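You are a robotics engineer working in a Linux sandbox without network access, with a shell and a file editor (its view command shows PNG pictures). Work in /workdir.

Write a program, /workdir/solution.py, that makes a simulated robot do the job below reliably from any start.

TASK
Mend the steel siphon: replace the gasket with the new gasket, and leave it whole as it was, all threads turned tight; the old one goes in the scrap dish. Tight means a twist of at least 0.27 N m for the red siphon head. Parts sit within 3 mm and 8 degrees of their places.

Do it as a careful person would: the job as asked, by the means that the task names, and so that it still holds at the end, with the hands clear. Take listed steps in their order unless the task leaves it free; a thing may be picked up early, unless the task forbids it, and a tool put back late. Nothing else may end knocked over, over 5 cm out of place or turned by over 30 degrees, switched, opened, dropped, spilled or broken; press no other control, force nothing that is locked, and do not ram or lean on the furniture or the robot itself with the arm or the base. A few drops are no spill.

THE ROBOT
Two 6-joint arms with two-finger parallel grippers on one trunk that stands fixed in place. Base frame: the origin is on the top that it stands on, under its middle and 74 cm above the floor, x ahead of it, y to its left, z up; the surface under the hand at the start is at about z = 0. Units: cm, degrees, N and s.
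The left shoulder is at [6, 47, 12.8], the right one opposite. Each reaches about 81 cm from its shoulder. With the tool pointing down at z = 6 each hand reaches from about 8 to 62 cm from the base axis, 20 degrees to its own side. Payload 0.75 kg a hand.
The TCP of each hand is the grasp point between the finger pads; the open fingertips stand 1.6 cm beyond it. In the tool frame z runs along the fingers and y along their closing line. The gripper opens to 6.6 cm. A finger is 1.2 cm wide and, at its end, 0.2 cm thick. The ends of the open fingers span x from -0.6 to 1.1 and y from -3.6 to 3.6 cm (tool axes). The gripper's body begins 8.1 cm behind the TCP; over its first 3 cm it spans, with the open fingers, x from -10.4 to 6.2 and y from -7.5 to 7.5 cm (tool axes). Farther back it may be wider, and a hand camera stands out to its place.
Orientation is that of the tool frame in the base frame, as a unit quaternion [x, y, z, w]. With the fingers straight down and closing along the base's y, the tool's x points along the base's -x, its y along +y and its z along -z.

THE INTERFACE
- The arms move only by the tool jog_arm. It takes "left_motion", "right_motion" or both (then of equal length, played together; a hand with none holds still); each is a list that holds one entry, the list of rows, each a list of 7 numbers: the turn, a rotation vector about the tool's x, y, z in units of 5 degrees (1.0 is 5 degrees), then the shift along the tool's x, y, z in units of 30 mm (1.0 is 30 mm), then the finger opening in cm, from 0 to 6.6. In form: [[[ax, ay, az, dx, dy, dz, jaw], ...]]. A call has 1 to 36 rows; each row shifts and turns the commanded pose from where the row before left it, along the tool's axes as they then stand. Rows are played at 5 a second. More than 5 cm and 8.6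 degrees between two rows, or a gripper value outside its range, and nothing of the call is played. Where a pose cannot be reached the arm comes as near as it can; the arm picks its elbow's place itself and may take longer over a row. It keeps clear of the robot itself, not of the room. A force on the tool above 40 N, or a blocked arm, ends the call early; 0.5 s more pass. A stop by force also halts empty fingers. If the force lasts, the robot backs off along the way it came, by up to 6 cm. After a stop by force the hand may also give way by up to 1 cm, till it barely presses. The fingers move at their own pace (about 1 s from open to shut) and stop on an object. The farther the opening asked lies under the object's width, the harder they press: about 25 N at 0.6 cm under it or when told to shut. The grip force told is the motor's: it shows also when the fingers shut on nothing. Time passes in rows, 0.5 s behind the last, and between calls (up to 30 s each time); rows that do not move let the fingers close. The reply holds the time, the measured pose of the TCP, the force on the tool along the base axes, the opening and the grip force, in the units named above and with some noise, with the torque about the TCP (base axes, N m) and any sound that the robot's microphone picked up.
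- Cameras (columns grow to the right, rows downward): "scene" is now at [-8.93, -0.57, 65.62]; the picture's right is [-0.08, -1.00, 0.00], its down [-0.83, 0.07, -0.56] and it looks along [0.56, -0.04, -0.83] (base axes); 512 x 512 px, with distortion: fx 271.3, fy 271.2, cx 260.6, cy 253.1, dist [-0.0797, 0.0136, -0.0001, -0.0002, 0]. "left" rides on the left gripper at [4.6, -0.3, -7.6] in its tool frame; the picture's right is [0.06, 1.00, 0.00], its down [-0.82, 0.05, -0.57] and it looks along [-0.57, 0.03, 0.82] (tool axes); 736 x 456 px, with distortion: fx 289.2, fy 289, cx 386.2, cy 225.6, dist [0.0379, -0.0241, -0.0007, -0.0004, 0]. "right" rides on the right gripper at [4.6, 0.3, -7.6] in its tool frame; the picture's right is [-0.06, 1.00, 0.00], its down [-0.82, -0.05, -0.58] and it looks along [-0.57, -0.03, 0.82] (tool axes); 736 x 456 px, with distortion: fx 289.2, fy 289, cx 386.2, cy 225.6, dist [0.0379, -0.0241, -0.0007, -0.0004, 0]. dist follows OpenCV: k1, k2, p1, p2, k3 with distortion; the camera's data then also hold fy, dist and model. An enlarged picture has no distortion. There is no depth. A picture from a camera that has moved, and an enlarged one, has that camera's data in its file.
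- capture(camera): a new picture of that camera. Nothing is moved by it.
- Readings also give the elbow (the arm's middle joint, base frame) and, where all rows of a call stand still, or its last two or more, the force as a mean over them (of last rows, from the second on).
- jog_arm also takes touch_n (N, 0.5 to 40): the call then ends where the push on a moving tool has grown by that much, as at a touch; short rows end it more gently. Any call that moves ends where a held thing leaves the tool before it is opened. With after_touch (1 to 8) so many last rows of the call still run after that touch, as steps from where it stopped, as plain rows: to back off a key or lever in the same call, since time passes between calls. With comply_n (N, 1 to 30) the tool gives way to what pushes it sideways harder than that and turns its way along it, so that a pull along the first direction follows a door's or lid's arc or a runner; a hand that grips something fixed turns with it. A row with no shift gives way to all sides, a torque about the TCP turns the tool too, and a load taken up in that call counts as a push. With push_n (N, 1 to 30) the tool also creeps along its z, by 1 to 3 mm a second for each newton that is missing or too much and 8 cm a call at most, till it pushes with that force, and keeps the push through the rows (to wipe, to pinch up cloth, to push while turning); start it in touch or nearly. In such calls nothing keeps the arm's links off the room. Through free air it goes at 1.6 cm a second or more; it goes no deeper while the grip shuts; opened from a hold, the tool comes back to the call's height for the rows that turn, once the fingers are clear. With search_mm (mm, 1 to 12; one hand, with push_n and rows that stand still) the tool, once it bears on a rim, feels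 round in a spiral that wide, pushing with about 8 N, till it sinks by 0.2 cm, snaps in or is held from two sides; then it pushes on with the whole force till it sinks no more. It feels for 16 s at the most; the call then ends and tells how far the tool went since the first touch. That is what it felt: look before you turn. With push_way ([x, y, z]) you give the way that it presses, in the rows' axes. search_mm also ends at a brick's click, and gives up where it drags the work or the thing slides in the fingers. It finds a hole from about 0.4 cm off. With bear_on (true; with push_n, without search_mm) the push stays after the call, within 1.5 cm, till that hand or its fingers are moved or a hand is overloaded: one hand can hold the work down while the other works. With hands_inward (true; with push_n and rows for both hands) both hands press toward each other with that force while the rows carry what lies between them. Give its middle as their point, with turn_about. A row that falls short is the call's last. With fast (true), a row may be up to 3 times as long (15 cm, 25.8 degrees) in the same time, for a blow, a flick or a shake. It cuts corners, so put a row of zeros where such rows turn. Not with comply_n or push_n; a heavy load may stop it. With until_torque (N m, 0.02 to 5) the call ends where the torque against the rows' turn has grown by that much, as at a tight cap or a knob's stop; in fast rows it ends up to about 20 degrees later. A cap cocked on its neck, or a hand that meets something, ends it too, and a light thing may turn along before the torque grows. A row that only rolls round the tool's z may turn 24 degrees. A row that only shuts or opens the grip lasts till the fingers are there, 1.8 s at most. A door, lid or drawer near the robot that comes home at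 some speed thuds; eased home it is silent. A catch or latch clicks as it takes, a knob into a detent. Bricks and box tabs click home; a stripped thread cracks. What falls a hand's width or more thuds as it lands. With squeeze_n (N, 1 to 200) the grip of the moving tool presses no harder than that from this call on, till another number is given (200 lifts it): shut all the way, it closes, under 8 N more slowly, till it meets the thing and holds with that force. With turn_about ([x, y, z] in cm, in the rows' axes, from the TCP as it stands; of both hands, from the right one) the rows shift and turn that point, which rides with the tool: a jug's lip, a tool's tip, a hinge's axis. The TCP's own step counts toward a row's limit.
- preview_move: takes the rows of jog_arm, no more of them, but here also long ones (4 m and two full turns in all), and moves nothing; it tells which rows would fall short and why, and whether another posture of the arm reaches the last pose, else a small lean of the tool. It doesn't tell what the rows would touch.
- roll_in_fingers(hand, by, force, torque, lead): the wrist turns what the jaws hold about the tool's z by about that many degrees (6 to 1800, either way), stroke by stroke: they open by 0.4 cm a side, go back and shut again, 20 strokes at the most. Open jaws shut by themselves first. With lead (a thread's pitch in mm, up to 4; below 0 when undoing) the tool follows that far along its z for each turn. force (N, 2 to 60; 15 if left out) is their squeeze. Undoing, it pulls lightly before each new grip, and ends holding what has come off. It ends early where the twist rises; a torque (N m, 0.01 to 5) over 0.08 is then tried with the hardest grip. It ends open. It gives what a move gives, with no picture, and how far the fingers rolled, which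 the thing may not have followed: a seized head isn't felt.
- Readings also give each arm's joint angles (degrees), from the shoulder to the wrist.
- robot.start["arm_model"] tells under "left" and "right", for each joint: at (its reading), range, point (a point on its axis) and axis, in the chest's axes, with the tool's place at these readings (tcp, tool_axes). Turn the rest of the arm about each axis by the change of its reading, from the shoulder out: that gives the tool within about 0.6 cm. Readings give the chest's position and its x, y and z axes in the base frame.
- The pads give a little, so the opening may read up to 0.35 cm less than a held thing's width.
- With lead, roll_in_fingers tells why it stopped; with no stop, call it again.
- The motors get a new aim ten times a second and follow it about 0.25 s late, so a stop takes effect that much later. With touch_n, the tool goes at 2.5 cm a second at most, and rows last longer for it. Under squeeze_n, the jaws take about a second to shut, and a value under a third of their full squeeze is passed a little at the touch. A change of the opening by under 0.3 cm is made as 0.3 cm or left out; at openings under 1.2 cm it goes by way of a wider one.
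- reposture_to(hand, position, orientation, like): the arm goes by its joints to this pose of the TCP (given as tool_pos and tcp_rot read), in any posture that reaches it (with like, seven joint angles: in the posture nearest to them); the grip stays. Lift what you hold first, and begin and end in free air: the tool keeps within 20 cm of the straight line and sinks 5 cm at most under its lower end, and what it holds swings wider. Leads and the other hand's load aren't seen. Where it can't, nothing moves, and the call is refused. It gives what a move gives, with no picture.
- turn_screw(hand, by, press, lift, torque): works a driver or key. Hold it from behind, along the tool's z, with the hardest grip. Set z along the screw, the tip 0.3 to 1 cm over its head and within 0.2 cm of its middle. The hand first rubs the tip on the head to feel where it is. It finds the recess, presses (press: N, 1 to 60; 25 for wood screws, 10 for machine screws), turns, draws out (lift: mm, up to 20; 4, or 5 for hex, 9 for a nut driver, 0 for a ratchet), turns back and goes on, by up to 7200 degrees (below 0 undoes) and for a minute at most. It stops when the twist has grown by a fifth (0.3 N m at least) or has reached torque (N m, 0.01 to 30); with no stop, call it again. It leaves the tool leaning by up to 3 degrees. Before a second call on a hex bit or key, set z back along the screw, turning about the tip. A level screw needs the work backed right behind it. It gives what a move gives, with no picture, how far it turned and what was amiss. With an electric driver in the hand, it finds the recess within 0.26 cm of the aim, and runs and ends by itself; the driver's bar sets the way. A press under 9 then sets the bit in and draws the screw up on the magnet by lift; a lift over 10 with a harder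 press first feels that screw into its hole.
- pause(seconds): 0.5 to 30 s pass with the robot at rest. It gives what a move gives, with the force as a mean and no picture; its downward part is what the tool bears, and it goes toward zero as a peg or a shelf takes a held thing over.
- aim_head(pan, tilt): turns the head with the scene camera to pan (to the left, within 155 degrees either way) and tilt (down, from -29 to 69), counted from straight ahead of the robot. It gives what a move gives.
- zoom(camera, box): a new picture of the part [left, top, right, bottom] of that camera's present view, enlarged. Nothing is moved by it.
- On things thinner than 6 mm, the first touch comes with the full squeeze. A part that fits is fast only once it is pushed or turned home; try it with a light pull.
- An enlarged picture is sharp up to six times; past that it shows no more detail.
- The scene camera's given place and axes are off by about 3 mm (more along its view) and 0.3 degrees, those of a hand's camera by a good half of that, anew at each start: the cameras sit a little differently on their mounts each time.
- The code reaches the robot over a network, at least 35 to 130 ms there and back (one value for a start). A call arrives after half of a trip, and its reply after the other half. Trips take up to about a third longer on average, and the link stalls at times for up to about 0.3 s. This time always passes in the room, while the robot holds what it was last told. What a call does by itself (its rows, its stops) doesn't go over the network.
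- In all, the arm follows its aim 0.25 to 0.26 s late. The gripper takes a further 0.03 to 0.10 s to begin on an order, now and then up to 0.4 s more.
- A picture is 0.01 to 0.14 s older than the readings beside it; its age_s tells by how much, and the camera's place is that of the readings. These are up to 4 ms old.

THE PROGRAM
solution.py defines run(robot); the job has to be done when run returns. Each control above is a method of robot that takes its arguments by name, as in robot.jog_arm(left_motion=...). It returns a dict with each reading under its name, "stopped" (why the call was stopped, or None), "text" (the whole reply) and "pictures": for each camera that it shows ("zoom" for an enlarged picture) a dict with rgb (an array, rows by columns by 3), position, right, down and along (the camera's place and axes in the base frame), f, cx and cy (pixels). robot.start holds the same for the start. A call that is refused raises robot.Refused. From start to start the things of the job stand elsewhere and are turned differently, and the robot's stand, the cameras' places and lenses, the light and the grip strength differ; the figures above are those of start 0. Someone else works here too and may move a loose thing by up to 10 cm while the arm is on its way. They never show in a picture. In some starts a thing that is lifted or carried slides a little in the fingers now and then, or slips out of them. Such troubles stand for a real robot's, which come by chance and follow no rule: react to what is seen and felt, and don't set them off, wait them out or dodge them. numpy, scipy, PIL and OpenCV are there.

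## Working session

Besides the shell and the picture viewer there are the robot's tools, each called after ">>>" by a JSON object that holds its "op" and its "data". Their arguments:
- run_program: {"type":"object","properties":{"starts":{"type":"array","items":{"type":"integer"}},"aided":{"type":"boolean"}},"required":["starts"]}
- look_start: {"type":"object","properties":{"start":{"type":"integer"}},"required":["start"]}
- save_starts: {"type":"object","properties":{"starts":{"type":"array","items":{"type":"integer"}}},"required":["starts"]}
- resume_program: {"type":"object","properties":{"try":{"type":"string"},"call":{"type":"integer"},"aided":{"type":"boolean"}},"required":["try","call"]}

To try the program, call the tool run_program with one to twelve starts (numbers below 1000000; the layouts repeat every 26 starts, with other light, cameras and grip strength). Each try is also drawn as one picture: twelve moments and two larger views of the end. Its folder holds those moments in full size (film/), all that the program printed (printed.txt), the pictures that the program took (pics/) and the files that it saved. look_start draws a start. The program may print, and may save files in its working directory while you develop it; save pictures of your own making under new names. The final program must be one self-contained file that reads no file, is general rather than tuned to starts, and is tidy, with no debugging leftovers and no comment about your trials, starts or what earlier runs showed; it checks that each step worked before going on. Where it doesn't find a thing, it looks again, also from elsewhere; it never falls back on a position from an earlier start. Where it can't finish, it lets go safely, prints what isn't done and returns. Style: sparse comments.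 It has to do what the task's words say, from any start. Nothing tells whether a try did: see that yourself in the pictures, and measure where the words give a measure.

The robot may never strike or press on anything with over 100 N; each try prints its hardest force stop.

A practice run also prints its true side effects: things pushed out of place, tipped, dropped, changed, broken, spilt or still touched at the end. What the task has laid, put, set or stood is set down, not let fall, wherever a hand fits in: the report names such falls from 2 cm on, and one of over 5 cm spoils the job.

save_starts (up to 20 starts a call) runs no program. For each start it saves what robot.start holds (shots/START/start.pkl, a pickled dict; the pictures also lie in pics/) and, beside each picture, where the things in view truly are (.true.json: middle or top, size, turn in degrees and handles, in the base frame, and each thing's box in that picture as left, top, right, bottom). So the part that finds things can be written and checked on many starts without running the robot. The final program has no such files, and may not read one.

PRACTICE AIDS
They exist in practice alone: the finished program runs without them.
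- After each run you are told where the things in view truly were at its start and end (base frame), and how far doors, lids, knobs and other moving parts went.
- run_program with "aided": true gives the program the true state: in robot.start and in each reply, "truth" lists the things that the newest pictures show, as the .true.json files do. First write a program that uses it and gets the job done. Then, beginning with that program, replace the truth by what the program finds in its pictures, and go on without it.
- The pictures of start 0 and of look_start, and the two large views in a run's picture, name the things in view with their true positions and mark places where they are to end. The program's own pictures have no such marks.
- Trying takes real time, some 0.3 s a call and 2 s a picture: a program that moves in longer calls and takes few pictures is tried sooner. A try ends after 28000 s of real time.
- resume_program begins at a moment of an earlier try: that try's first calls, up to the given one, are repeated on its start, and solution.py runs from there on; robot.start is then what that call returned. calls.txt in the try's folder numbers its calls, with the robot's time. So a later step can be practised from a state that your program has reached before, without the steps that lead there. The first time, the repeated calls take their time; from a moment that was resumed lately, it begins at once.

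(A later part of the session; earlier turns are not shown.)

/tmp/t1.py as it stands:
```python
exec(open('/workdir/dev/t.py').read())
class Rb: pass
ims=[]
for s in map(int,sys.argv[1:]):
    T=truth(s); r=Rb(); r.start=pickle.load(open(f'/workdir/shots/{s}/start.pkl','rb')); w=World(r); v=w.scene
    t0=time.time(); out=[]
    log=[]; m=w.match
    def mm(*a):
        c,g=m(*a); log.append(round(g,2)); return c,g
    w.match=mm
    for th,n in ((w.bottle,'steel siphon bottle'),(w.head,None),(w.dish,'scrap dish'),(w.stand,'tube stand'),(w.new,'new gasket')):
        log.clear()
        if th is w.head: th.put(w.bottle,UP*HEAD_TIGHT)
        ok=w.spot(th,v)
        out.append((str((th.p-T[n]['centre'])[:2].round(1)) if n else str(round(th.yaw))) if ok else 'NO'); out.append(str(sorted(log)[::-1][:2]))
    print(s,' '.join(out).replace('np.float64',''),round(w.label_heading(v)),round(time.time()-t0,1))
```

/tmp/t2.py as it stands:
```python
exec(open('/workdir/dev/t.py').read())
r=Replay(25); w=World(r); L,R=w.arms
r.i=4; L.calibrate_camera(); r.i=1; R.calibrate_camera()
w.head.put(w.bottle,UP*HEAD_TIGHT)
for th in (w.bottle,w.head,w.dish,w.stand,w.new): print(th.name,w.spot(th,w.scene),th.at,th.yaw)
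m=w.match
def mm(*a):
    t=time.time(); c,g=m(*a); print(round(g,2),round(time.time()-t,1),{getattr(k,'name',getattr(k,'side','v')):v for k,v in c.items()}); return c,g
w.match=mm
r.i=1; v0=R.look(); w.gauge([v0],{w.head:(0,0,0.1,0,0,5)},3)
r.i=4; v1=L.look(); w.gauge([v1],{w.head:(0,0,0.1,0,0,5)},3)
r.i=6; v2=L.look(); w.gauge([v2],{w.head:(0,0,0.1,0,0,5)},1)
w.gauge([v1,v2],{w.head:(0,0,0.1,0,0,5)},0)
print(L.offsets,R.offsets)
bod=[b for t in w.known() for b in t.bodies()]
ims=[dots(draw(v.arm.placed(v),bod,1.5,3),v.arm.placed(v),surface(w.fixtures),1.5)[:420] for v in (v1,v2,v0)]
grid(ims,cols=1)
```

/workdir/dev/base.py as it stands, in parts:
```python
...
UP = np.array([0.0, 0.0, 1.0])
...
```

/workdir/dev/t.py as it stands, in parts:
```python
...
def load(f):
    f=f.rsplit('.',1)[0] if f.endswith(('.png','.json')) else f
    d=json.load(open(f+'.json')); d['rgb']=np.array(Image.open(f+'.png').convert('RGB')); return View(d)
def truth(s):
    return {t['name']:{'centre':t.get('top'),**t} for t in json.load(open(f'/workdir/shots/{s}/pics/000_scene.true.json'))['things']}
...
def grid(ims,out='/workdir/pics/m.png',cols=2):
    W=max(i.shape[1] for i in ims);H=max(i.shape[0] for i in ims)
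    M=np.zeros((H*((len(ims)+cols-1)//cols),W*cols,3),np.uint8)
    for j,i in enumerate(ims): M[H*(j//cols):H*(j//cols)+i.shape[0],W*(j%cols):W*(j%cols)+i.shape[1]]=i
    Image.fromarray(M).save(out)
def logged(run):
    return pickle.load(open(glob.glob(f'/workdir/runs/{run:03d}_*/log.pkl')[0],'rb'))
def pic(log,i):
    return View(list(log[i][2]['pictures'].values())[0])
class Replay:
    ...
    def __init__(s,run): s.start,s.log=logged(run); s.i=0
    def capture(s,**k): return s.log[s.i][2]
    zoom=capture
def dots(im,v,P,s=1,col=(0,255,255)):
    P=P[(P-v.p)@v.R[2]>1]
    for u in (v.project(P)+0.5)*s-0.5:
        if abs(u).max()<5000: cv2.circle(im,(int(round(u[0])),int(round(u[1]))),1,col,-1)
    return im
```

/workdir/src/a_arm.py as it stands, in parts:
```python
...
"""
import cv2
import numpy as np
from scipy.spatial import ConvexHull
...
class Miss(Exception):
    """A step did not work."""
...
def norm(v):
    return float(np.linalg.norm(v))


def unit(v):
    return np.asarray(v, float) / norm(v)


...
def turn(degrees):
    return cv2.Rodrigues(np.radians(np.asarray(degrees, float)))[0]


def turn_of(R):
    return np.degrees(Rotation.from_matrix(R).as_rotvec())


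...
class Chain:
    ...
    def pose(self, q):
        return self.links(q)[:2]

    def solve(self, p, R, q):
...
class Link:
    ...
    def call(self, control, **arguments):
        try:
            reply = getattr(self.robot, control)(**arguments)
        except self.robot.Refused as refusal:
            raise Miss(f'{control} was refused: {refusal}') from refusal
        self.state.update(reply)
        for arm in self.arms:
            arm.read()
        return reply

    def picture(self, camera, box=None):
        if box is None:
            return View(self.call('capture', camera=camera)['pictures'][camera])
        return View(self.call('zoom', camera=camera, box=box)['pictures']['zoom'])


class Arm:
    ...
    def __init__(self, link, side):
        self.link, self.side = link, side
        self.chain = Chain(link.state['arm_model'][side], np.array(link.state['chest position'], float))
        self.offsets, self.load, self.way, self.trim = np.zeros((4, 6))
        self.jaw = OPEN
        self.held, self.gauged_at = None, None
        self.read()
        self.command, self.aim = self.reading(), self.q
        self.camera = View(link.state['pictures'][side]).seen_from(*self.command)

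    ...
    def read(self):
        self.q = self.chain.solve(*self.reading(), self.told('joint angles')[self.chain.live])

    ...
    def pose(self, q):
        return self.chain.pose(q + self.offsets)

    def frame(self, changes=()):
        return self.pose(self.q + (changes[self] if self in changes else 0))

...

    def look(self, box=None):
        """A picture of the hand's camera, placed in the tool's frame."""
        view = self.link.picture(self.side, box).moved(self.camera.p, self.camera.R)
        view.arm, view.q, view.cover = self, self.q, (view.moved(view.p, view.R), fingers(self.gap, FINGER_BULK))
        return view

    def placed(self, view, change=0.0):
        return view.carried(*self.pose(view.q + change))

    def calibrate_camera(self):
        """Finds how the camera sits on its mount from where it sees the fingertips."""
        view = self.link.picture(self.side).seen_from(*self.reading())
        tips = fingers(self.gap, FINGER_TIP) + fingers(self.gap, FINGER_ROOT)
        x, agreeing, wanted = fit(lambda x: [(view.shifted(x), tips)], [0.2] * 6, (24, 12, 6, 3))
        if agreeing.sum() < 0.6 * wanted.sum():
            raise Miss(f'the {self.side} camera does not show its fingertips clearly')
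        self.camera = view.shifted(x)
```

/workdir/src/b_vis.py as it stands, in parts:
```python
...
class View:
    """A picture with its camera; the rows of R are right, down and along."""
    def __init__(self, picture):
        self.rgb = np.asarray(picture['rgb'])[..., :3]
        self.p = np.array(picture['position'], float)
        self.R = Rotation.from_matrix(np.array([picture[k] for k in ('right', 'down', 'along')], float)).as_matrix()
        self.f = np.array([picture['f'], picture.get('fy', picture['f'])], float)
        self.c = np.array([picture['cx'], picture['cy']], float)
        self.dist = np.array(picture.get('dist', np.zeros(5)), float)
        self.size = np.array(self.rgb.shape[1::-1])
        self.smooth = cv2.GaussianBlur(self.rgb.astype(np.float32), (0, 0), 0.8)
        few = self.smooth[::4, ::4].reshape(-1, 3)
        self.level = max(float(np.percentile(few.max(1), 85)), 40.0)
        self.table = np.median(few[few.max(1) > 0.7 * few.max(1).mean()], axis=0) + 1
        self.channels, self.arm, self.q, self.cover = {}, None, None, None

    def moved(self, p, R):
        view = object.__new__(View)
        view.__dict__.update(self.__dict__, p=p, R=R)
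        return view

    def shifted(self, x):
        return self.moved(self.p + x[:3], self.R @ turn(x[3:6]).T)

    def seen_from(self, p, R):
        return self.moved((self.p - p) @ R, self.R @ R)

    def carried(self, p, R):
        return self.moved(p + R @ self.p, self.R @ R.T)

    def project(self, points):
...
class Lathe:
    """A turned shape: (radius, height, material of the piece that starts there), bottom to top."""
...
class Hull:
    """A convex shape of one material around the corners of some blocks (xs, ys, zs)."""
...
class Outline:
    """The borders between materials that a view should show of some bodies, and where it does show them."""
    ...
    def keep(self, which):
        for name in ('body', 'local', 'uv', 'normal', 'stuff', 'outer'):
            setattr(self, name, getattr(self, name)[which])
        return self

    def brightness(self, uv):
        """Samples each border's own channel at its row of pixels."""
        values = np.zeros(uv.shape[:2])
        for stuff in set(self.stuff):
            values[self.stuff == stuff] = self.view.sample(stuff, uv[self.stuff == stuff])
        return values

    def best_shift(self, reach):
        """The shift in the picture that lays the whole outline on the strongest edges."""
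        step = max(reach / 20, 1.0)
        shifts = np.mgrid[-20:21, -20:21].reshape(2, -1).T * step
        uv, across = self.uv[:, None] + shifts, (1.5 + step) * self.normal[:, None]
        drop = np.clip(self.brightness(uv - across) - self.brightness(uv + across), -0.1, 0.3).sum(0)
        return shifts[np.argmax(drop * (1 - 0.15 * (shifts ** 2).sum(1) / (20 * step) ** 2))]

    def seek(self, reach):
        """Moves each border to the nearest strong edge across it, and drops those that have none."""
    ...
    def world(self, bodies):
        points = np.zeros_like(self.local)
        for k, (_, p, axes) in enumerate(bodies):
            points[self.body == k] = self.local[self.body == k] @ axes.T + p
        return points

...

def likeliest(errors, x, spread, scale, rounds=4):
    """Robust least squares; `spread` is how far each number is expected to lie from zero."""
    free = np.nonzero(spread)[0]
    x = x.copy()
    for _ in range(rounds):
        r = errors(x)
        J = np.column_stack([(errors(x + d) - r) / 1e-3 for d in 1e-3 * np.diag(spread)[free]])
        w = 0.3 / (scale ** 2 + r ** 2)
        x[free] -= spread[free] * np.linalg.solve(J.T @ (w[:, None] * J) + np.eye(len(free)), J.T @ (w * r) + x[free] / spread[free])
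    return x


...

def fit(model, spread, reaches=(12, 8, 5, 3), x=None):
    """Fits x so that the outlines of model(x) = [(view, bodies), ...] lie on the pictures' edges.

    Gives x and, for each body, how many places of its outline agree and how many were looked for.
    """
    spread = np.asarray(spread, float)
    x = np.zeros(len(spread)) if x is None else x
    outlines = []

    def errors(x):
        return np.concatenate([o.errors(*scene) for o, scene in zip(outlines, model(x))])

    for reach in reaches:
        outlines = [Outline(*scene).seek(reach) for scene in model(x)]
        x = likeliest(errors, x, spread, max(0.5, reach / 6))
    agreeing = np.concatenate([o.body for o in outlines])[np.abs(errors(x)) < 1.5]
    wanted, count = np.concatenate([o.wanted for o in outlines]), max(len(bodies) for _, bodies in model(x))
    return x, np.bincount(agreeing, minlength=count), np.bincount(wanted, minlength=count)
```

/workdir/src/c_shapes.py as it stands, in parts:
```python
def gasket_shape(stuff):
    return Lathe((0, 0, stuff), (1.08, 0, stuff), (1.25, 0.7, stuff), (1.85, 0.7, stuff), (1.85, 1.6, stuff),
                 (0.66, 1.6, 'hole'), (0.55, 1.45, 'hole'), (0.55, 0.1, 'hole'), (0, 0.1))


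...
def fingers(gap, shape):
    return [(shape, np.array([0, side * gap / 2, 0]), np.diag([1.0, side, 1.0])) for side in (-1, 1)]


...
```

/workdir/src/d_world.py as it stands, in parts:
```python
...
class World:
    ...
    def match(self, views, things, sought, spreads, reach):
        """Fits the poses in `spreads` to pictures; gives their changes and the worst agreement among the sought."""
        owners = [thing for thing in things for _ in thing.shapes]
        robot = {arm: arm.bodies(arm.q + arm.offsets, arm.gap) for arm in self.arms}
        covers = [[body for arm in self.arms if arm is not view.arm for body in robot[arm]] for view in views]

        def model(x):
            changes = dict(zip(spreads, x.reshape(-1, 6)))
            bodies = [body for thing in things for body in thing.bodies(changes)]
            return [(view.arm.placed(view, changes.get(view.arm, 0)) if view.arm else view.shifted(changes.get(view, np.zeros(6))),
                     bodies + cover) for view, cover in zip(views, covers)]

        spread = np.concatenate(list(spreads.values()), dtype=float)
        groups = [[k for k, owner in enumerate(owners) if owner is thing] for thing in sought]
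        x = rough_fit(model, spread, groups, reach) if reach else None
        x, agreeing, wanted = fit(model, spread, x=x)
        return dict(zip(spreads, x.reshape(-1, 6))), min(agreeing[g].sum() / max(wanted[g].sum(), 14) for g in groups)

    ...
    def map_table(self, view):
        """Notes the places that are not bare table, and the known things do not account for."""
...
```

View /workdir/pics/m.png

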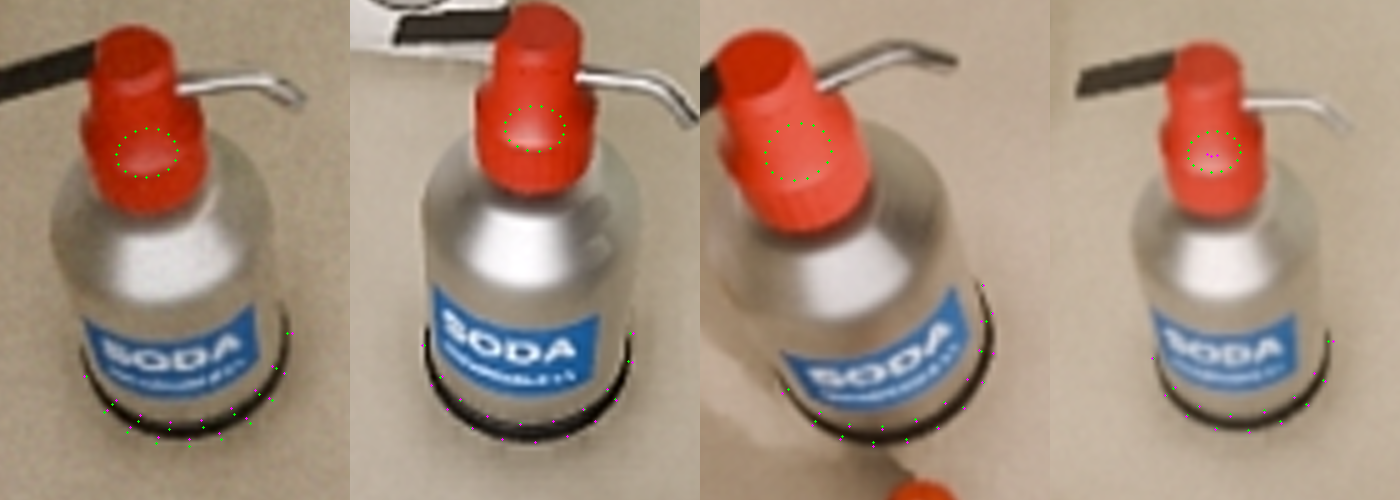

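```bash
cd /workdir && python3 - <<'E'
s=open('src/b_vis.py').read()
a=s.index('def likeliest'); b=s.index('def fit(')
s=s[:a]+'''def likeliest(errors, x, spread, noise, outlier):
    """Robust least squares; `spread` is how far each number is expected to lie from zero."""
    free = np.nonzero(spread)[0]
    x = x.copy()
    for _ in range(3):
        r = errors(x)
        J = np.column_stack([(errors(x + d) - r) / 1e-3 for d in 1e-3 * np.diag(spread)[free]])
        w = 1 / (noise ** 2 * (1 + (r / outlier) ** 2))
        x[free] -= spread[free] * np.linalg.solve(J.T @ (w[:, None] * J) + np.eye(len(free)), J.T @ (w * r) + x[free] / spread[free])
    return x


def rough_fit(model, spread, groups, reach):
    """A first x, from sliding each group of bodies over each picture by up to `reach` cm."""
    x, marks = np.zeros(len(spread)), []
    for k, (view, bodies) in enumerate(model(x)):
        whole = Outline(view, bodies)
        for group in groups:
            outline = copy(whole).keep(np.isin(whole.body, group))
            if len(outline.uv) >= 8:
                middle = outline.world(bodies).mean(0)
                shift, strength = outline.best_shift(reach * view.f[0] / norm(middle - view.p))
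                if strength > 0.08:
                    marks.append((k, outline, view.project(middle) + shift))

    def errors(x):
        scenes = model(x)
        return np.concatenate([scenes[k][0].project(o.world(scenes[k][1]).mean(0)) - uv for k, o, uv in marks])

    for outlier in (30, 10, 4) if marks else ():
        x = likeliest(errors, x, spread, 2.0, outlier)
    return x


'''+s[b:]
s=s.replace("x = likeliest(errors, x, spread, max(0.5, reach / 6))","x = likeliest(errors, x, spread, max(0.9, reach / 4), max(0.6, reach / 5))")
s=s.replace('''        drop = np.clip(self.brightness(uv - across) - self.brightness(uv + across), -0.1, 0.3).sum(0)
        return shifts[np.argmax(drop * (1 - 0.15 * (shifts ** 2).sum(1) / (20 * step) ** 2))]''','''        drop = np.clip(self.brightness(uv - across) - self.brightness(uv + across), -0.1, 0.3).mean(0)
        best = np.argmax(drop * (1 - 0.15 * (shifts ** 2).sum(1) / (20 * step) ** 2))
        return shifts[best], drop[best]''')
s=s.replace('"""The shift in the picture that lays the whole outline on the strongest edges."""','"""The shift in the picture that lays the whole outline on the strongest edges, and their strength."""')
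s=s.replace('''        view = object.__new__(View)
        view.__dict__.update(self.__dict__, p=p, R=R)
        return view''','''        view = copy(self)
        view.p, view.R = p, R
        return view''')
open('src/b_vis.py','w').write(s)
s=open('src/a_arm.py').read()
s=s.replace("import cv2\n","from copy import copy\n\nimport cv2\n")
open('src/a_arm.py','w').write(s)
s=open('src/d_world.py').read()
s=s.replace('''        groups = [[k for k, owner in enumerate(owners) if owner is thing] for thing in sought]
        x = rough_fit(model, spread, groups, reach) if reach else None''','''        groups = {thing: [k for k, owner in enumerate(owners) if owner is thing] for thing in things}
        x = rough_fit(model, spread, [groups[thing] for thing in things if thing in spreads], reach) if reach else None''')
s=s.replace("min(agreeing[g].sum() / max(wanted[g].sum(), 14) for g in groups)","min(agreeing[groups[thing]].sum() / max(wanted[groups[thing]].sum(), 14) for thing in sought)")
open('src/d_world.py','w').write(s)
E
sed -i 's/,3)$/,4)/; s/{w.head:(0,0,0.1,0,0,5)},1)/{w.head:(0,0,0.1,0,0,5)},2,0)/' /tmp/t2.py; rm pics/m.png; python3 /tmp/t2.py | sed 's/array//g;s/  */ /g'
```

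```text
bottle True [25.92 5.03 0. ] -7.890619454233968
head True [25.92 5.03 17.27] 91.38100336413778
scrap dish True [ 19.51 -22.62 0. ] 117.04941892393877
tube stand True [31.17 25.21 0. ] 0.5742005333039004
new gasket True [18.39 18.82 0. ] 12.159910335685435
0.93 0.3 {'bottle': ([ 0.02, 0.32, 0. , 0. , 0. , -0.7 ]), 'new gasket': ([-0.05, -0.02, 0. , 0. , 0. , -0.03]), 'tube stand': ([0., 0., 0., 0., 0., 0.]), 'scrap dish': ([0., 0., 0., 0., 0., 0.]), 'right': ([-0.53, 0.25, 0.21, 1.16, 0.68, 0.29]), 'head': ([ 0. , 0. , 0.06, 0. , 0. , -4.36])}
0.73 0.4 {'bottle': ([ 0.38, -0.49, 0. , 0. , 0. , 0.47]), 'new gasket': ([ 0.43, 0.08, 0. , 0. , 0. , -0. ]), 'tube stand': ([0.25, 0.01, 0. , 0. , 0. , 0.02]), 'scrap dish': ([-0.14, 0.12, 0. , 0. , 0. , 0.08]), 'left': ([ 1.23, -0.58, 0.98, -0.47, -0.39, 4.44]), 'head': ([0. , 0. , 0.05, 0. , 0. , 2.66])}
0.49 0.3 {'bottle': ([-0.2 , -0.74, 0. , 0. , 0. , 0.49]), 'new gasket': ([0., 0., 0., 0., 0., 0.]), 'tube stand': ([0., 0., 0., 0., 0., 0.]), 'scrap dish': ([0., 0., 0., 0., 0., 0.]), 'left': ([-0.04, -0.12, -0.09, 0.09, -0.03, -0.02]), 'head': ([ 0. , 0. , -0.1 , 0. , 0. , 3.08])}
0.27 0.4 {'bottle': ([-0.06, 0.04, 0. , 0. , 0. , 0.22]), 'new gasket': ([-0.09, -0. , 0. , 0. , 0. , -0. ]), 'tube stand': ([-0.07, -0.01, 0. , 0. , 0. , 0.03]), 'scrap dish': ([-0.08, -0.23, 0. , 0. , 0. , -0.16]), 'left': ([-0.02, 0.03, 0.03, 0.09, 0.11, 0.04]), 'head': ([ 0. , 0. , -0.04, 0. , 0. , 1.51])}Traceback (most recent call last):
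  File "/tmp/t2.py", line 13, in <module>
    w.gauge([v1,v2],{w.head:(0,0,0.1,0,0,5)},0)
    ~~~~~~~^^^^^^^^^^^^^^^^^^^^^^^^^^^^^^^^^^^^
  File "/workdir/src/d_world.py", line 62, in gauge
    raise Miss(f'the {" and the ".join(thing.name for thing in sought)} did not show as expected')
Miss: the head did not show as expected
```

View /workdir/pics/m.png

```text
The path /workdir/pics/m.png does not exist. Please provide a valid path.
```

```bash
cd /workdir && sed -i 's/^w.gauge(\[v1,v2\].*//' /tmp/t2.py && python3 /tmp/t2.py | tail -1
```

```text
[ 1.19 -0.7   0.89 -0.39 -0.42  4.42] [-0.53  0.25  0.21  1.16  0.68  0.29]
```

View /workdir/pics/m.png

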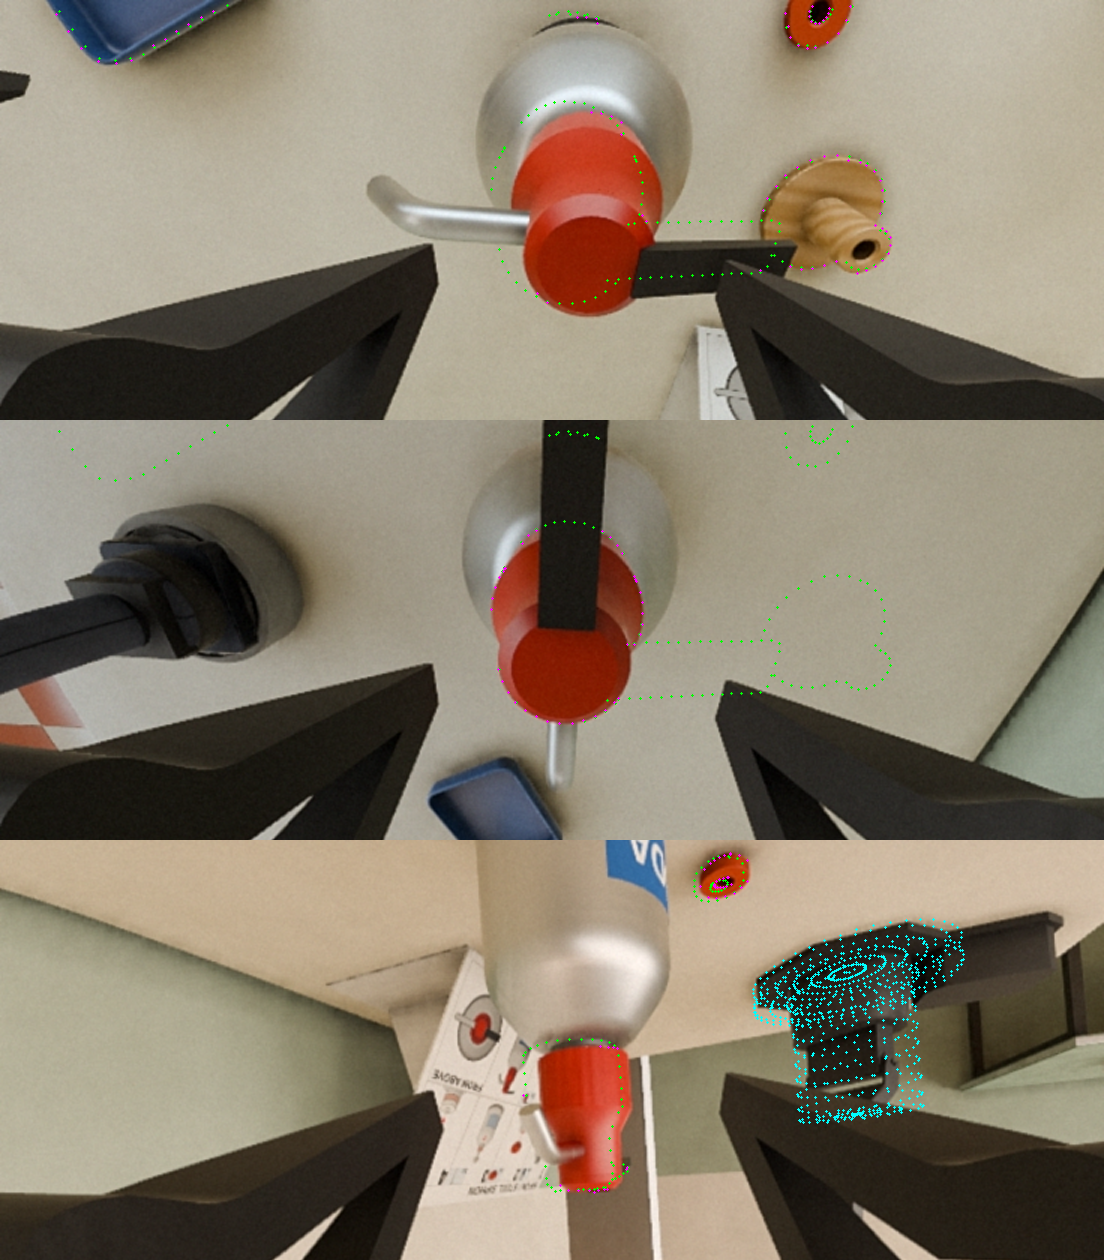

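```bash
cd /workdir && cat > /tmp/t3.py <<'E'
exec(open('/workdir/dev/t.py').read())
st,log=logged(25)
print(log[6][2].keys(), log[6][2]['text'][:300]); print({k:v for k,v in log[6][2]['pictures']['left'].items() if k!='rgb'})
for i in (98,100,101): print({k:v for k,v in list(log[i][2]['pictures'].values())[0].items() if k!='rgb'})
mount=View(st['pictures']['left']).seen_from(np.array(st['left_tool_pos']),Rotation.from_quat(st['left_tcp_rot']).as_matrix())
for i,(n,kw,r) in enumerate(log[:260]):
    if n=='capture' and kw['camera']=='left':
        v=pic(log,i); R=v.R.T@mount.R; p=v.p-R@mount.p
        j=max(j for j in range(i) if 'left_tool_pos' in log[j][2]); q=log[j][2]
        print(i,p-q['left_tool_pos'],turn_of(R@Rotation.from_quat(q['left_tcp_rot']).as_matrix().T),end=' | ')
E
python3 /tmp/t3.py
```

```text
dict_keys(['stopped', 'text', 'taken', 'truth', 'pictures']) taken
{'position': array([26.31,  9.79, 35.65]), 'right': array([ 1.  , -0.  , -0.01]), 'down': array([ 0.  , -0.82,  0.57]), 'along': array([-0.01, -0.57, -0.82]), 'f': 289.2, 'cx': 386.2, 'cy': 225.6, 'fy': 289.0, 'dist': array([ 0.04, -0.02, -0.  , -0.  ,  0.  ]), 'model': 'radial', 'age_s': 0.035}
{'position': array([ 16.56, -18.34,  23.91]), 'right': array([-0.92,  0.38,  0.05]), 'down': array([ 0.05, -0.  ,  1.  ]), 'along': array([ 0.38,  0.92, -0.02]), 'f': 825.5, 'cx': 357.0, 'cy': 356.2, 'age_s': 0.02}
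{'position': array([ 16.55, -18.35,  23.92]), 'right': array([-0.92,  0.38,  0.05]), 'down': array([ 0.05, -0.  ,  1.  ]), 'along': array([ 0.38,  0.92, -0.02]), 'f': 289.2, 'cx': 386.2, 'cy': 225.6, 'fy': 289.0, 'dist': array([ 0.04, -0.02, -0.  , -0.  ,  0.  ]), 'model': 'radial', 'age_s': 0.05}
{'position': array([ 16.55, -18.35,  23.92]), 'right': array([-0.92,  0.38,  0.05]), 'down': array([ 0.05, -0.  ,  1.  ]), 'along': array([ 0.38,  0.92, -0.02]), 'f': 1469.0, 'cx': 348.6, 'cy': 584.1, 'age_s': 0.031}
4 [ 0.04 -0.03  0.01] [ 0.07 -0.08  0.02] | 6 [ 0.19 -0.01 -0.02] [ 0.12 -0.25 -0.07] | 112 [ 0.02 -0.04  0.02] [ 0.06 -0.    0.01] | 140 [ 0.12  0.01 -0.09] [ 0.04 -0.1   0.11] | 145 [ 0.11 -0.   -0.1 ] [ 0.04 -0.11  0.13] | 155 [-0.   -0.04  0.01] [0.15 0.02 0.02] | 159 [ 0.02 -0.04 -0.01] [ 0.05  0.05 -0.01] | 161 [ 0.02 -0.02 -0.  ] [ 0.1   0.06 -0.01] | 163 [ 0.01 -0.    0.02] [ 0.08 -0.02 -0.  ] | 169 [-0.   -0.02  0.01] [ 0.14  0.02 -0.02] | 183 [ 0.01 -0.03 -0.02] [ 0.08  0.02 -0.01] | 190 [ 0.04 -0.06 -0.04] [ 0.1   0.04 -0.12] | 197 [ 0.02 -0.03  0.  ] [ 0.03  0.02 -0.01] | 203 [ 0.02 -0.01  0.  ] [ 0.1   0.   -0.04] | 212 [ 0.01 -0.05  0.  ] [ 0.05 -0.03 -0.04] | 223 [ 0.03 -0.04 -0.03] [-0.05 -0.08 -0.  ] | 225 [ 0.01 -0.01 -0.02] [ 0.06  0.07 -0.02] | 227 [ 0.04  0.01 -0.  ] [ 0.07  0.09 -0.01] | 230 [ 0.01 -0.01  0.01] [ 0.03 -0.03 -0.07] | 238 [-0.01 -0.04  0.02] [ 0.1   0.04 -0.06] | 240 [ 0.06 -0.02  0.02] [0.16 0.01 0.03] | 242 [ 0.02 -0.01  0.02] [ 0.05 -0.01  0.04] | 244 [-0.03 -0.04  0.01] [-0.03 -0.06 -0.02] | 246 [ 0.07  0.   -0.01] [ 0.07 -0.09 -0.05] | 248 [ 0.01 -0.04 -0.05] [ 0.05  0.05 -0.02] | 254 [ 0.02 -0.01 -0.01] [0.11 0.01 0.04] | 256 [ 0.04 -0.01 -0.01] [ 0.02 -0.03 -0.1 ] | 258 [ 0.02 -0.02 -0.01] [ 0.09 -0.   -0.08] | 
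```

```bash
cd /workdir && python3 - <<'E'
s=open('src/a_arm.py').read()
a=s.index('    def look(self'); 
s=s[:a]+'''    def look(self, box=None):
        """A picture of the hand's camera, placed in the tool's frame."""
        taken = self.link.picture(self.side, box)
        R = taken.R.T @ self.mount.R
        self.q = self.chain.solve(taken.p - R @ self.mount.p, R, self.q)
        view = taken.moved(self.camera.p, self.camera.R)
        view.arm, view.q, view.cover = self, self.q, (copy(view), fingers(self.gap, FINGER_BULK))
        return view

    def placed(self, view, change=0.0):
        return view.carried(*self.pose(view.q + change))

    def calibrate_camera(self):
        """Finds how the camera sits on its mount from where it sees the fingertips."""
        view = self.link.picture(self.side).moved(self.mount.p, self.mount.R)
        tips = fingers(self.gap, FINGER_TIP) + fingers(self.gap, FINGER_ROOT)
        x, agreeing, wanted = fit(lambda x: [(view.shifted(x), tips)], [0.2] * 6, (24, 12, 6, 3))
        if agreeing.sum() < 0.6 * wanted.sum():
            raise Miss(f'the {self.side} camera does not show its fingertips clearly')
        self.camera = view.shifted(x)
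'''
s=s.replace("self.camera = View(link.state['pictures'][side]).seen_from(*self.command)","self.mount = self.camera = View(link.state['pictures'][side]).seen_from(*self.command)")
s=s.replace('''        self.state.update(reply)
        for arm in self.arms:
            arm.read()
''','''        self.state.update(reply)
        for arm in self.arms:
            if f'{arm.side}_tool_pos' in reply:
                arm.read()
''')
open('src/a_arm.py','w').write(s)
s=open('dev/t.py').read()
s=s.replace("    def capture(s,**k): return s.log[s.i][2]\n","""    def capture(s,**k):
        d={}
        for n,kw,r in s.log[:s.i+1]:
            if not isinstance(r,str): d.update(r)
        return d
""")
open('dev/t.py','w').write(s)
E
sed -i 's/^print(L.offsets/w.gauge([v1,v2],{w.head:(0,0,0.1,0,0,5)},0,0)\nprint(L.offsets/' /tmp/t2.py; python3 /tmp/t2.py | sed 's/array//g;s/  */ /g' | tail -4
```

```text
0.86 0.4 {'bottle': ([0.16, 0.08, 0. , 0. , 0. , 0.44]), 'new gasket': ([ 0.08, -0.08, 0. , 0. , 0. , -0.01]), 'tube stand': ([-0.12, 0.04, 0. , 0. , 0. , -0. ]), 'scrap dish': ([-0.16, 0.16, 0. , 0. , 0. , 0.52]), 'left': ([ 0.06, 0.23, -0.12, -0.62, -0.6 , 3.8 ]), 'head': ([0. , 0. , 0.01, 0. , 0. , 2.9 ])}
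0.94 0.2 {'bottle': ([ 0.04, -0.06, 0. , 0. , 0. , -0.01]), 'new gasket': ([0., 0., 0., 0., 0., 0.]), 'tube stand': ([0., 0., 0., 0., 0., 0.]), 'scrap dish': ([ 0.05, -0.34, 0. , 0. , 0. , -0.93]), 'left': ([-0. , -0.06, -0.03, 0.15, 0.06, -0.11]), 'head': ([ 0. , 0. , 0.03, 0. , 0. , -0.05])}
0.85 0.3 {'bottle': ([0.08, 0.06, 0. , 0. , 0. , 0.06]), 'new gasket': ([ 0.15, 0.02, 0. , 0. , 0. , -0. ]), 'tube stand': ([ 0.19, 0.02, 0. , 0. , 0. , -0.01]), 'scrap dish': ([0.11, 0.06, 0. , 0. , 0. , 0.06]), 'left': ([ 0.04, -0.11, -0.08, -0.32, -0.04, -0.02]), 'head': ([0. , 0. , 0.02, 0. , 0. , 0.03])}
[ 0.09 0.06 -0.24 -0.79 -0.58 3.67] [ 0.04 -0.41 0.06 0.76 -1.04 0.68]
```

View /workdir/pics/m.png

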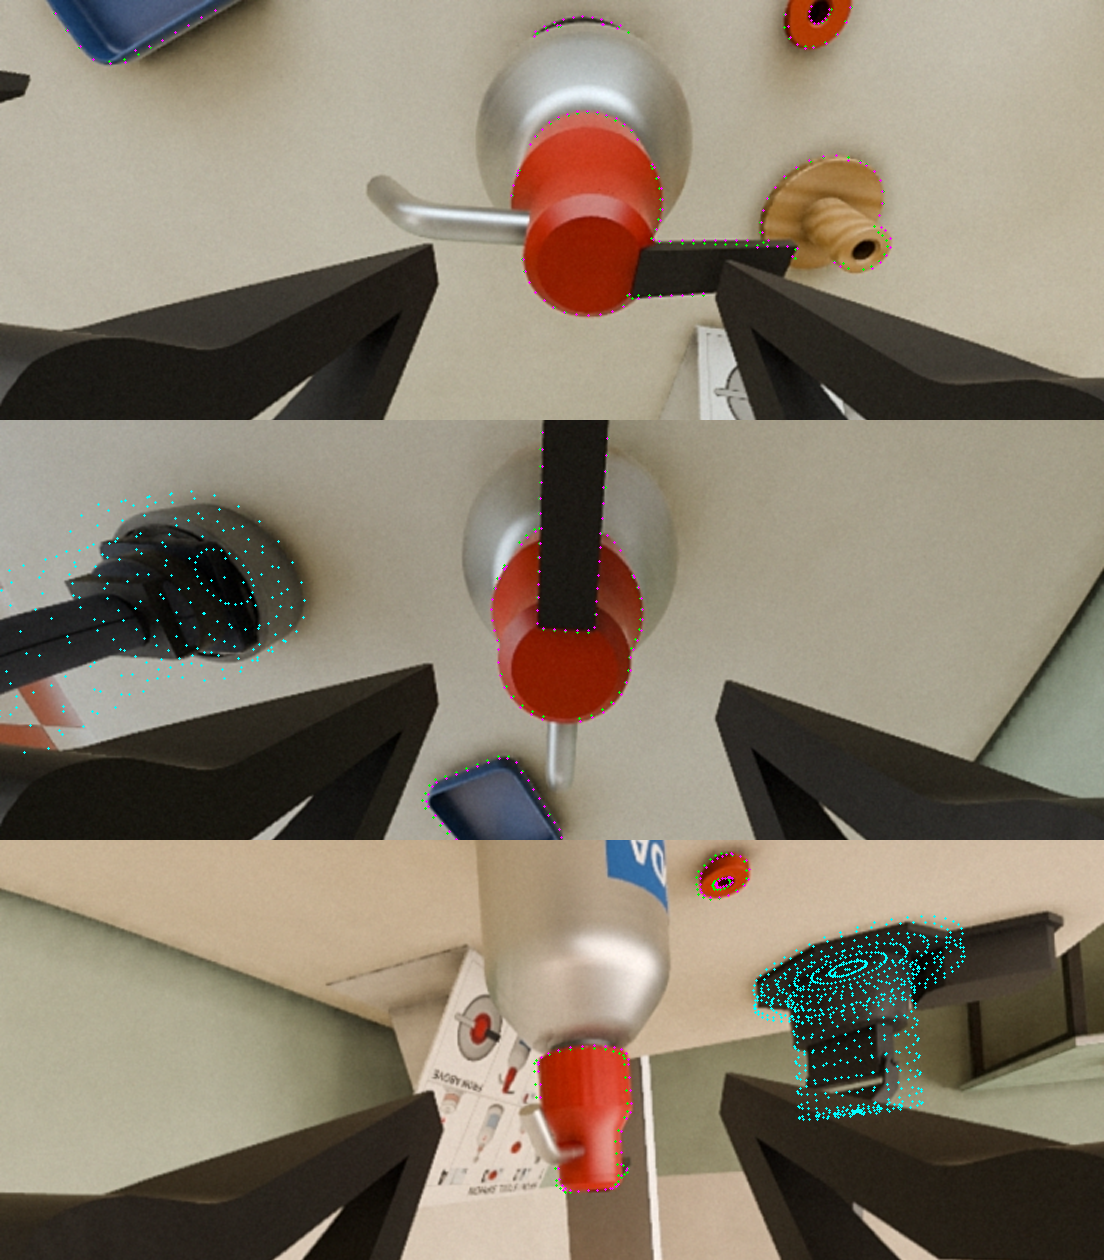

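```bash
cd /workdir && python3 - <<'E'
s=open('/tmp/t1.py').read()
s=s.replace("    for th,n in","    w.head.put(w.bottle,UP*HEAD_TIGHT)\n    for th,n in").replace("        if th is w.head: th.put(w.bottle,UP*HEAD_TIGHT)\n","")
s=s.replace("round(g,2)","round(float(g),2)")
s+='''    cells,odd,cov,col=w.map_table(v)
    ims.append(dots(cv2.resize(v.rgb,(400,400)),v,w.clutter,400/512))
grid(ims[:12],f'/workdir/pics/m{sys.argv[1]}.png',cols=4)
'''
open('/tmp/t1.py','w').write(s)
E
python3 /tmp/t1.py $(seq 0 12) > /tmp/a & python3 /tmp/t1.py $(seq 13 25) > /tmp/b; wait; cat /tmp/a /tmp/b
```

```text
0 [0.3 0. ] [1.0, 0.41] 91 [1.0, 1.0] [ 0.3 -0. ] [0.96, 0.96] [0.6 0.2] [1.0] [0.3 0. ] [1.0, 0.45] -179 2.9
1 [-0.3  0.2] [1.0, 0.65] 92 [1.0, 1.0] [-0.2  0.1] [0.96, 0.96] [-0.1  0.4] [1.0] [-0.4  0.2] [1.0, 0.45] -179 3.0
2 [-0.1  0.2] [1.0, 0.38] 90 [1.0, 1.0] [-0.   0.3] [0.95, 0.89] [0.2 0.3] [1.0, 0.0] [-0.1  0.2] [1.0, 0.29] -180 2.0
3 [0.4 0.5] [1.0, 0.25] 93 [1.0, 0.96] [0.6 0.1] [1.0, 0.95] [0.6 0.8] [1.0, 0.0] [0.2 0.5] [1.0, 0.5] -178 2.6
4 [0.2 0.1] [1.0, 0.12] 92 [1.0, 0.96] [0.4 0.3] [0.94, 0.89] [0.4 0.4] [1.0, 0.0] NO [0.5, 0.41] -178 2.6
5 [-0.2 -0.1] [1.0, 0.5] 92 [1.0, 1.0] [ 0.1 -0. ] [0.89, 0.82] [0. 0.] [1.0] [-0.  -0.1] [1.0, 0.46] -179 2.2
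6 [0.2 0.5] [1.0] 93 [0.93, 0.93] [0.3 0.2] [0.96, 0.92] [0.2 0.8] [0.96, 0.19] [0.1 0.5] [1.0, 0.42] -179 2.6
7 [-0.1  0.3] [1.0, 0.44] 90 [1.0, 1.0] [0.1 0.1] [0.95, 0.92] [0.2 0.5] [0.96] [-0.1  0.3] [1.0, 0.45] -181 3.1
8 [-0.6  0.1] [1.0, 0.19] 89 [1.0, 0.97] [-0.3 -0. ] [0.92, 0.92] [-0.3  0.2] [1.0] [-0.4  0.1] [1.0, 0.45] -179 2.3
9 [-0.8 -0.3] [0.94] 92 [1.0, 1.0] [-0.3 -0.2] [0.96, 0.92] [-0.5 -0.5] [1.0] [-0.4 -0.5] [1.0, 0.35] -176 2.2
10 [-0. -0.] [1.0] 94 [0.96, 0.93] [ 0.1 -0.2] [0.95, 0.95] [ 0.1 -0. ] [1.0, 0.21] [-0.  -0.2] [1.0, 0.45] -177 2.8
11 [0.2 0.6] [1.0, 0.29] 90 [1.0, 1.0] [0.2 0.3] [1.0, 1.0] [0.5 1. ] [1.0, 0.0] [0.  0.7] [1.0, 0.43] -181 2.7
12 [-0.   0.2] [0.95, 0.41] 91 [0.97, 0.97] [0.1 0. ] [0.93, 0.93] [0.2 0.4] [0.96] [-0.   0.2] [1.0, 0.43] -181 2.1
13 [0.3 0.2] [1.0, 0.19] 91 [1.0, 1.0] [0.4 0.1] [0.95, 0.9] [0.4 0.4] [1.0, 0.0] [0.1 0.2] [1.0, 0.45] -179 2.4
14 [0.  0.1] [0.94, 0.12] 91 [1.0, 1.0] [0.2 0.3] [0.92, 0.92] [0.4 0.3] [1.0] [0.2 0.2] [1.0, 0.48] -182 2.4
15 [ 0.1 -0.2] [1.0, 0.43] 93 [1.0, 1.0] [ 0.1 -0.1] [1.0, 0.95] [ 0.5 -0.2] [1.0, 0.33] [ 0.3 -0.2] [1.0, 0.4] -179 2.5
16 [0.4 0.2] [1.0, 0.07] 92 [1.0, 1.0] [ 0.5 -0. ] [0.96, 0.96] [0.6 0.3] [1.0, 0.35] [0.3 0.1] [1.0, 0.28] -179 2.2
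17 [0.6 0.1] [1.0, 0.31] 91 [1.0, 1.0] [ 0.5 -0. ] [1.0, 0.96] [1.  0.5] [1.0] [0.6 0.3] [1.0, 0.27] -179 2.0
18 [-0.1  0.2] [1.0, 0.56] 93 [0.93, 0.93] [0.  0.2] [0.81, 0.77] [0.  0.3] [1.0] [-0.2  0.1] [1.0, 0.47] 179 2.5
19 [ 0.  -0.2] [0.94] 91 [0.97, 0.97] [ 0.2 -0.2] [0.92, 0.92] [0.3 0.1] [1.0, 0.14] [ 0.  -0.1] [1.0, 0.4] -180 2.2
20 [0.5 0.7] [1.0, 0.27] 91 [1.0, 1.0] [0.5 0.6] [1.0, 1.0] [0.7 1.2] [0.96] [0.2 0.8] [1.0, 0.52] -179 2.2
21 [0.4 0.2] [1.0] 94 [0.94, 0.94] [0.7 0.1] [0.88, 0.73] [0.7 0.3] [1.0] [0.4 0.2] [1.0, 0.45] -180 2.2
22 [0.  0.3] [1.0, 0.5] 92 [1.0, 1.0] [0.1 0.4] [0.96, 0.96] [0.3 0.4] [1.0, 0.07] [0.1 0.3] [1.0, 0.47] -178 2.2
23 [-0.2 -0.6] [1.0, 0.25] 94 [0.87, 0.87] [-0.1 -0.6] [0.71, 0.68] [-0.1 -0.7] [1.0, 0.0] [-0.1 -0.6] [1.0, 0.41] -180 2.7
24 [ 0.1 -0.3] [0.89, 0.25] 92 [1.0, 1.0] [ 0.4 -0.4] [0.92, 0.83] [ 0.4 -0.3] [1.0] [ 0.3 -0.5] [1.0, 0.37] -177 2.2
25 [ 0.3 -0. ] [1.0, 0.38] 96 [0.93, 0.93] [ 0.4 -0. ] [0.92, 0.88] [0.3 0.1] [1.0] [ 0.2 -0.2] [1.0, 0.48] -181 2.8
```

View /workdir/pics/m0.png

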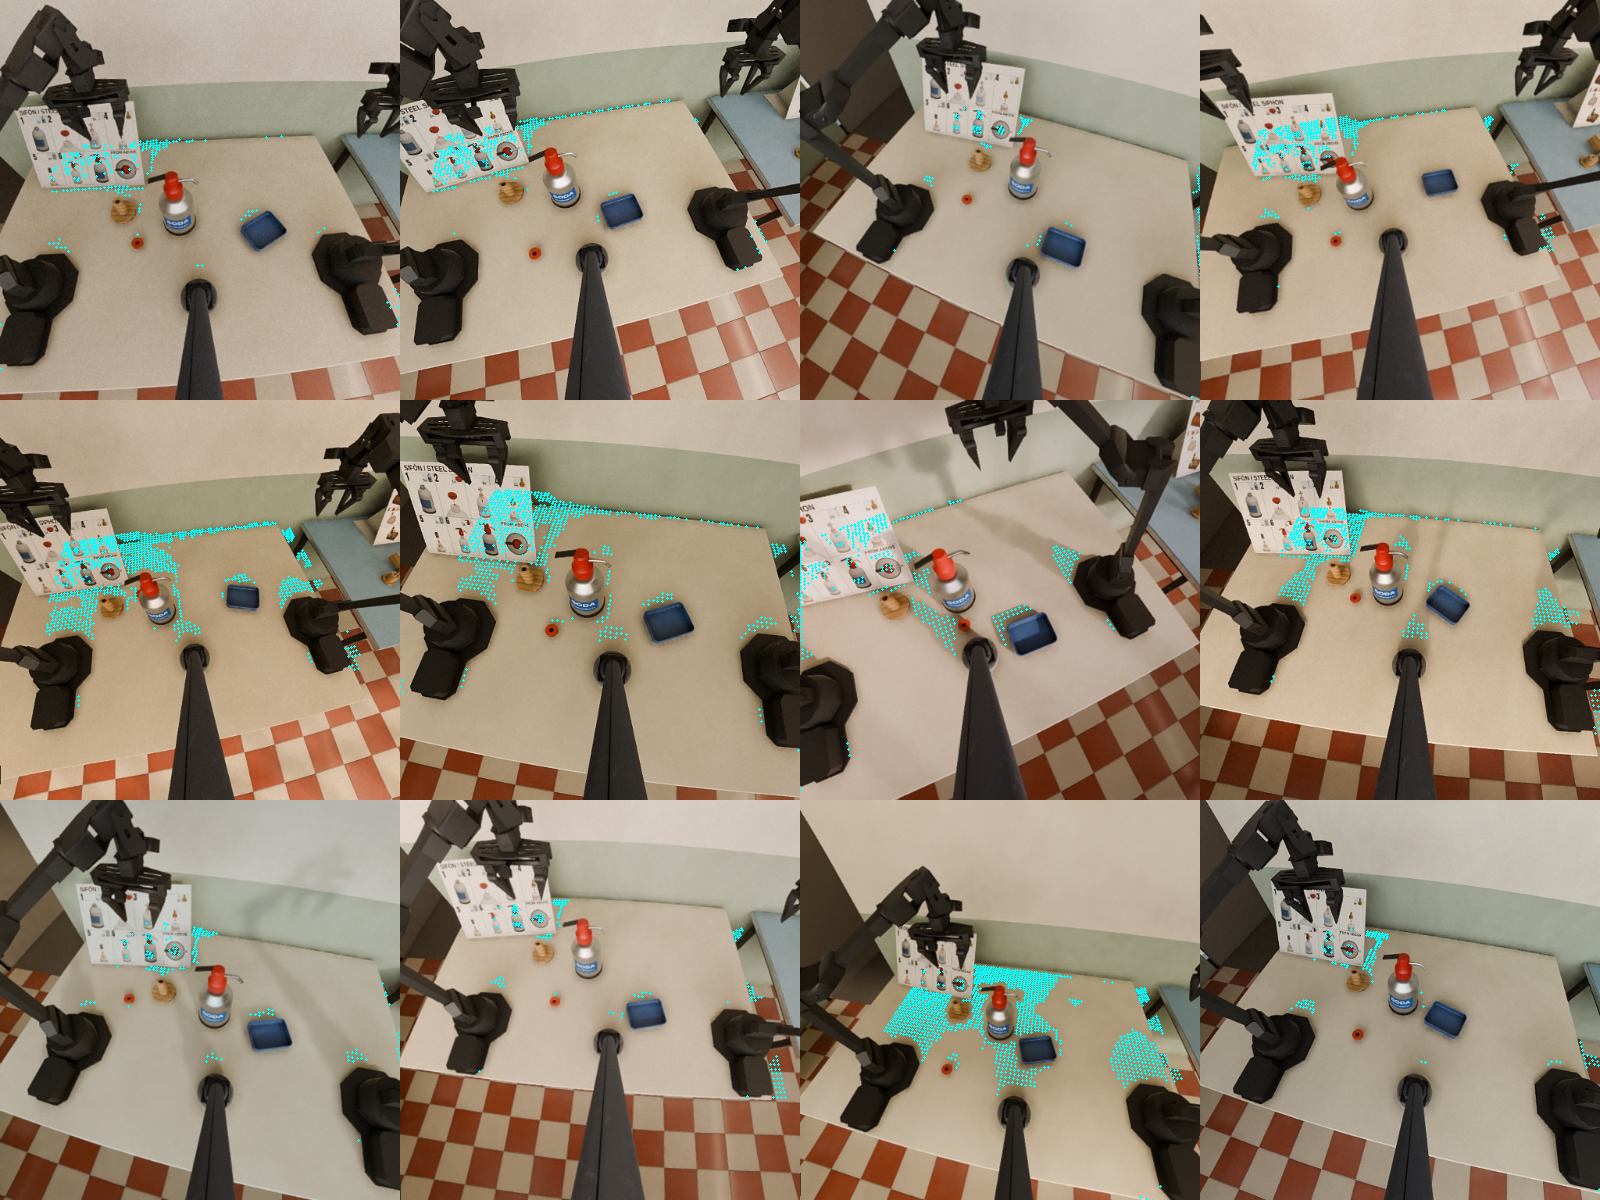

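```bash
cd /workdir && sed -i "s/self.c = np.array(\[picture\['cx'\], picture\['cy'\]\], float)/self.c = np.array([picture['cx'], picture['cy']], float) - 0.5/" src/b_vis.py && cat > /tmp/t3.py <<'E'
exec(open('/workdir/dev/t.py').read())
S=[(truth(s),View(pickle.load(open(f'/workdir/shots/{s}/start.pkl','rb'))['pictures']['scene'])) for s in range(26)]
def test(name,shape):
    E=[];G=[]
    for T,v in S:
        p=np.array(T[name]['centre'])*FLAT; Y=T[name]['yaw']
        m=lambda x:[(v,[(shape,p+x[:3],turn(UP*(Y+x[5])))])]
        x,a,w=fit(m,(1,1,0,0,0,5),(6,4,3)); o=Outline(*m(x)[0]).seek(3); r=o.errors(*m(x)[0])
        d=unit((p-v.p)*FLAT); E.append([x[:3]@d,x[:3]@np.cross(UP,d),np.median(r),np.median(abs(r)),a.sum()/w.sum()])
    return np.mean(E,0)
print('gasket',test('new gasket',gasket_shape('red')))
for h,r,c in ((1,4.5,1.4),(1.3,4.5,1.4),(1.3,4.45,1.5),(1.6,4.45,1.5)):
    print(h,r,c,test('tube stand',Lathe((0, 0, 'wood'), (r, 0, 'wood'), (r, h, 'wood'), (c, h, 'wood'), (c, 7.5, 'wood'), (0, 7.5))))
for t,k in ((0,.7),(.3,.7),(.6,.7),(.3,1.0),(.6,1.0)):
    print(t,k,test('scrap dish',Hull('blue', ([-6.5, 6.5], [-5+k, 5-k], [2.5]), ([-6.5+k, 6.5-k], [-5, 5], [2.5]),([-6.5+t, 6.5-t], [-5+k+t, 5-k-t], [0]), ([-6.5+k+t, 6.5-k-t], [-5+t, 5-t], [0]))))
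E
python3 /tmp/t3.py
```

```text
gasket [-0.11  0.01  0.03  0.34  0.98]
1 4.5 1.4 [ 0.17 -0.01 -0.02  0.33  0.99]
1.3 4.5 1.4 [ 0.17 -0.01 -0.02  0.42  0.99]
1.3 4.45 1.5 [ 0.07 -0.01 -0.01  0.3   1.  ]
1.6 4.45 1.5 [ 0.08 -0.01  0.01  0.32  0.99]
0 0.7 [ 0.11 -0.02  0.58  0.59  0.9 ]
0.3 0.7 [-0.13 -0.02  0.11  0.19  1.  ]
0.6 0.7 [-0.26 -0.03 -0.15  0.26  1.  ]
0.3 1.0 [-0.14 -0.03  0.08  0.16  1.  ]
0.6 1.0 [-0.26 -0.04 -0.21  0.25  1.  ]
```

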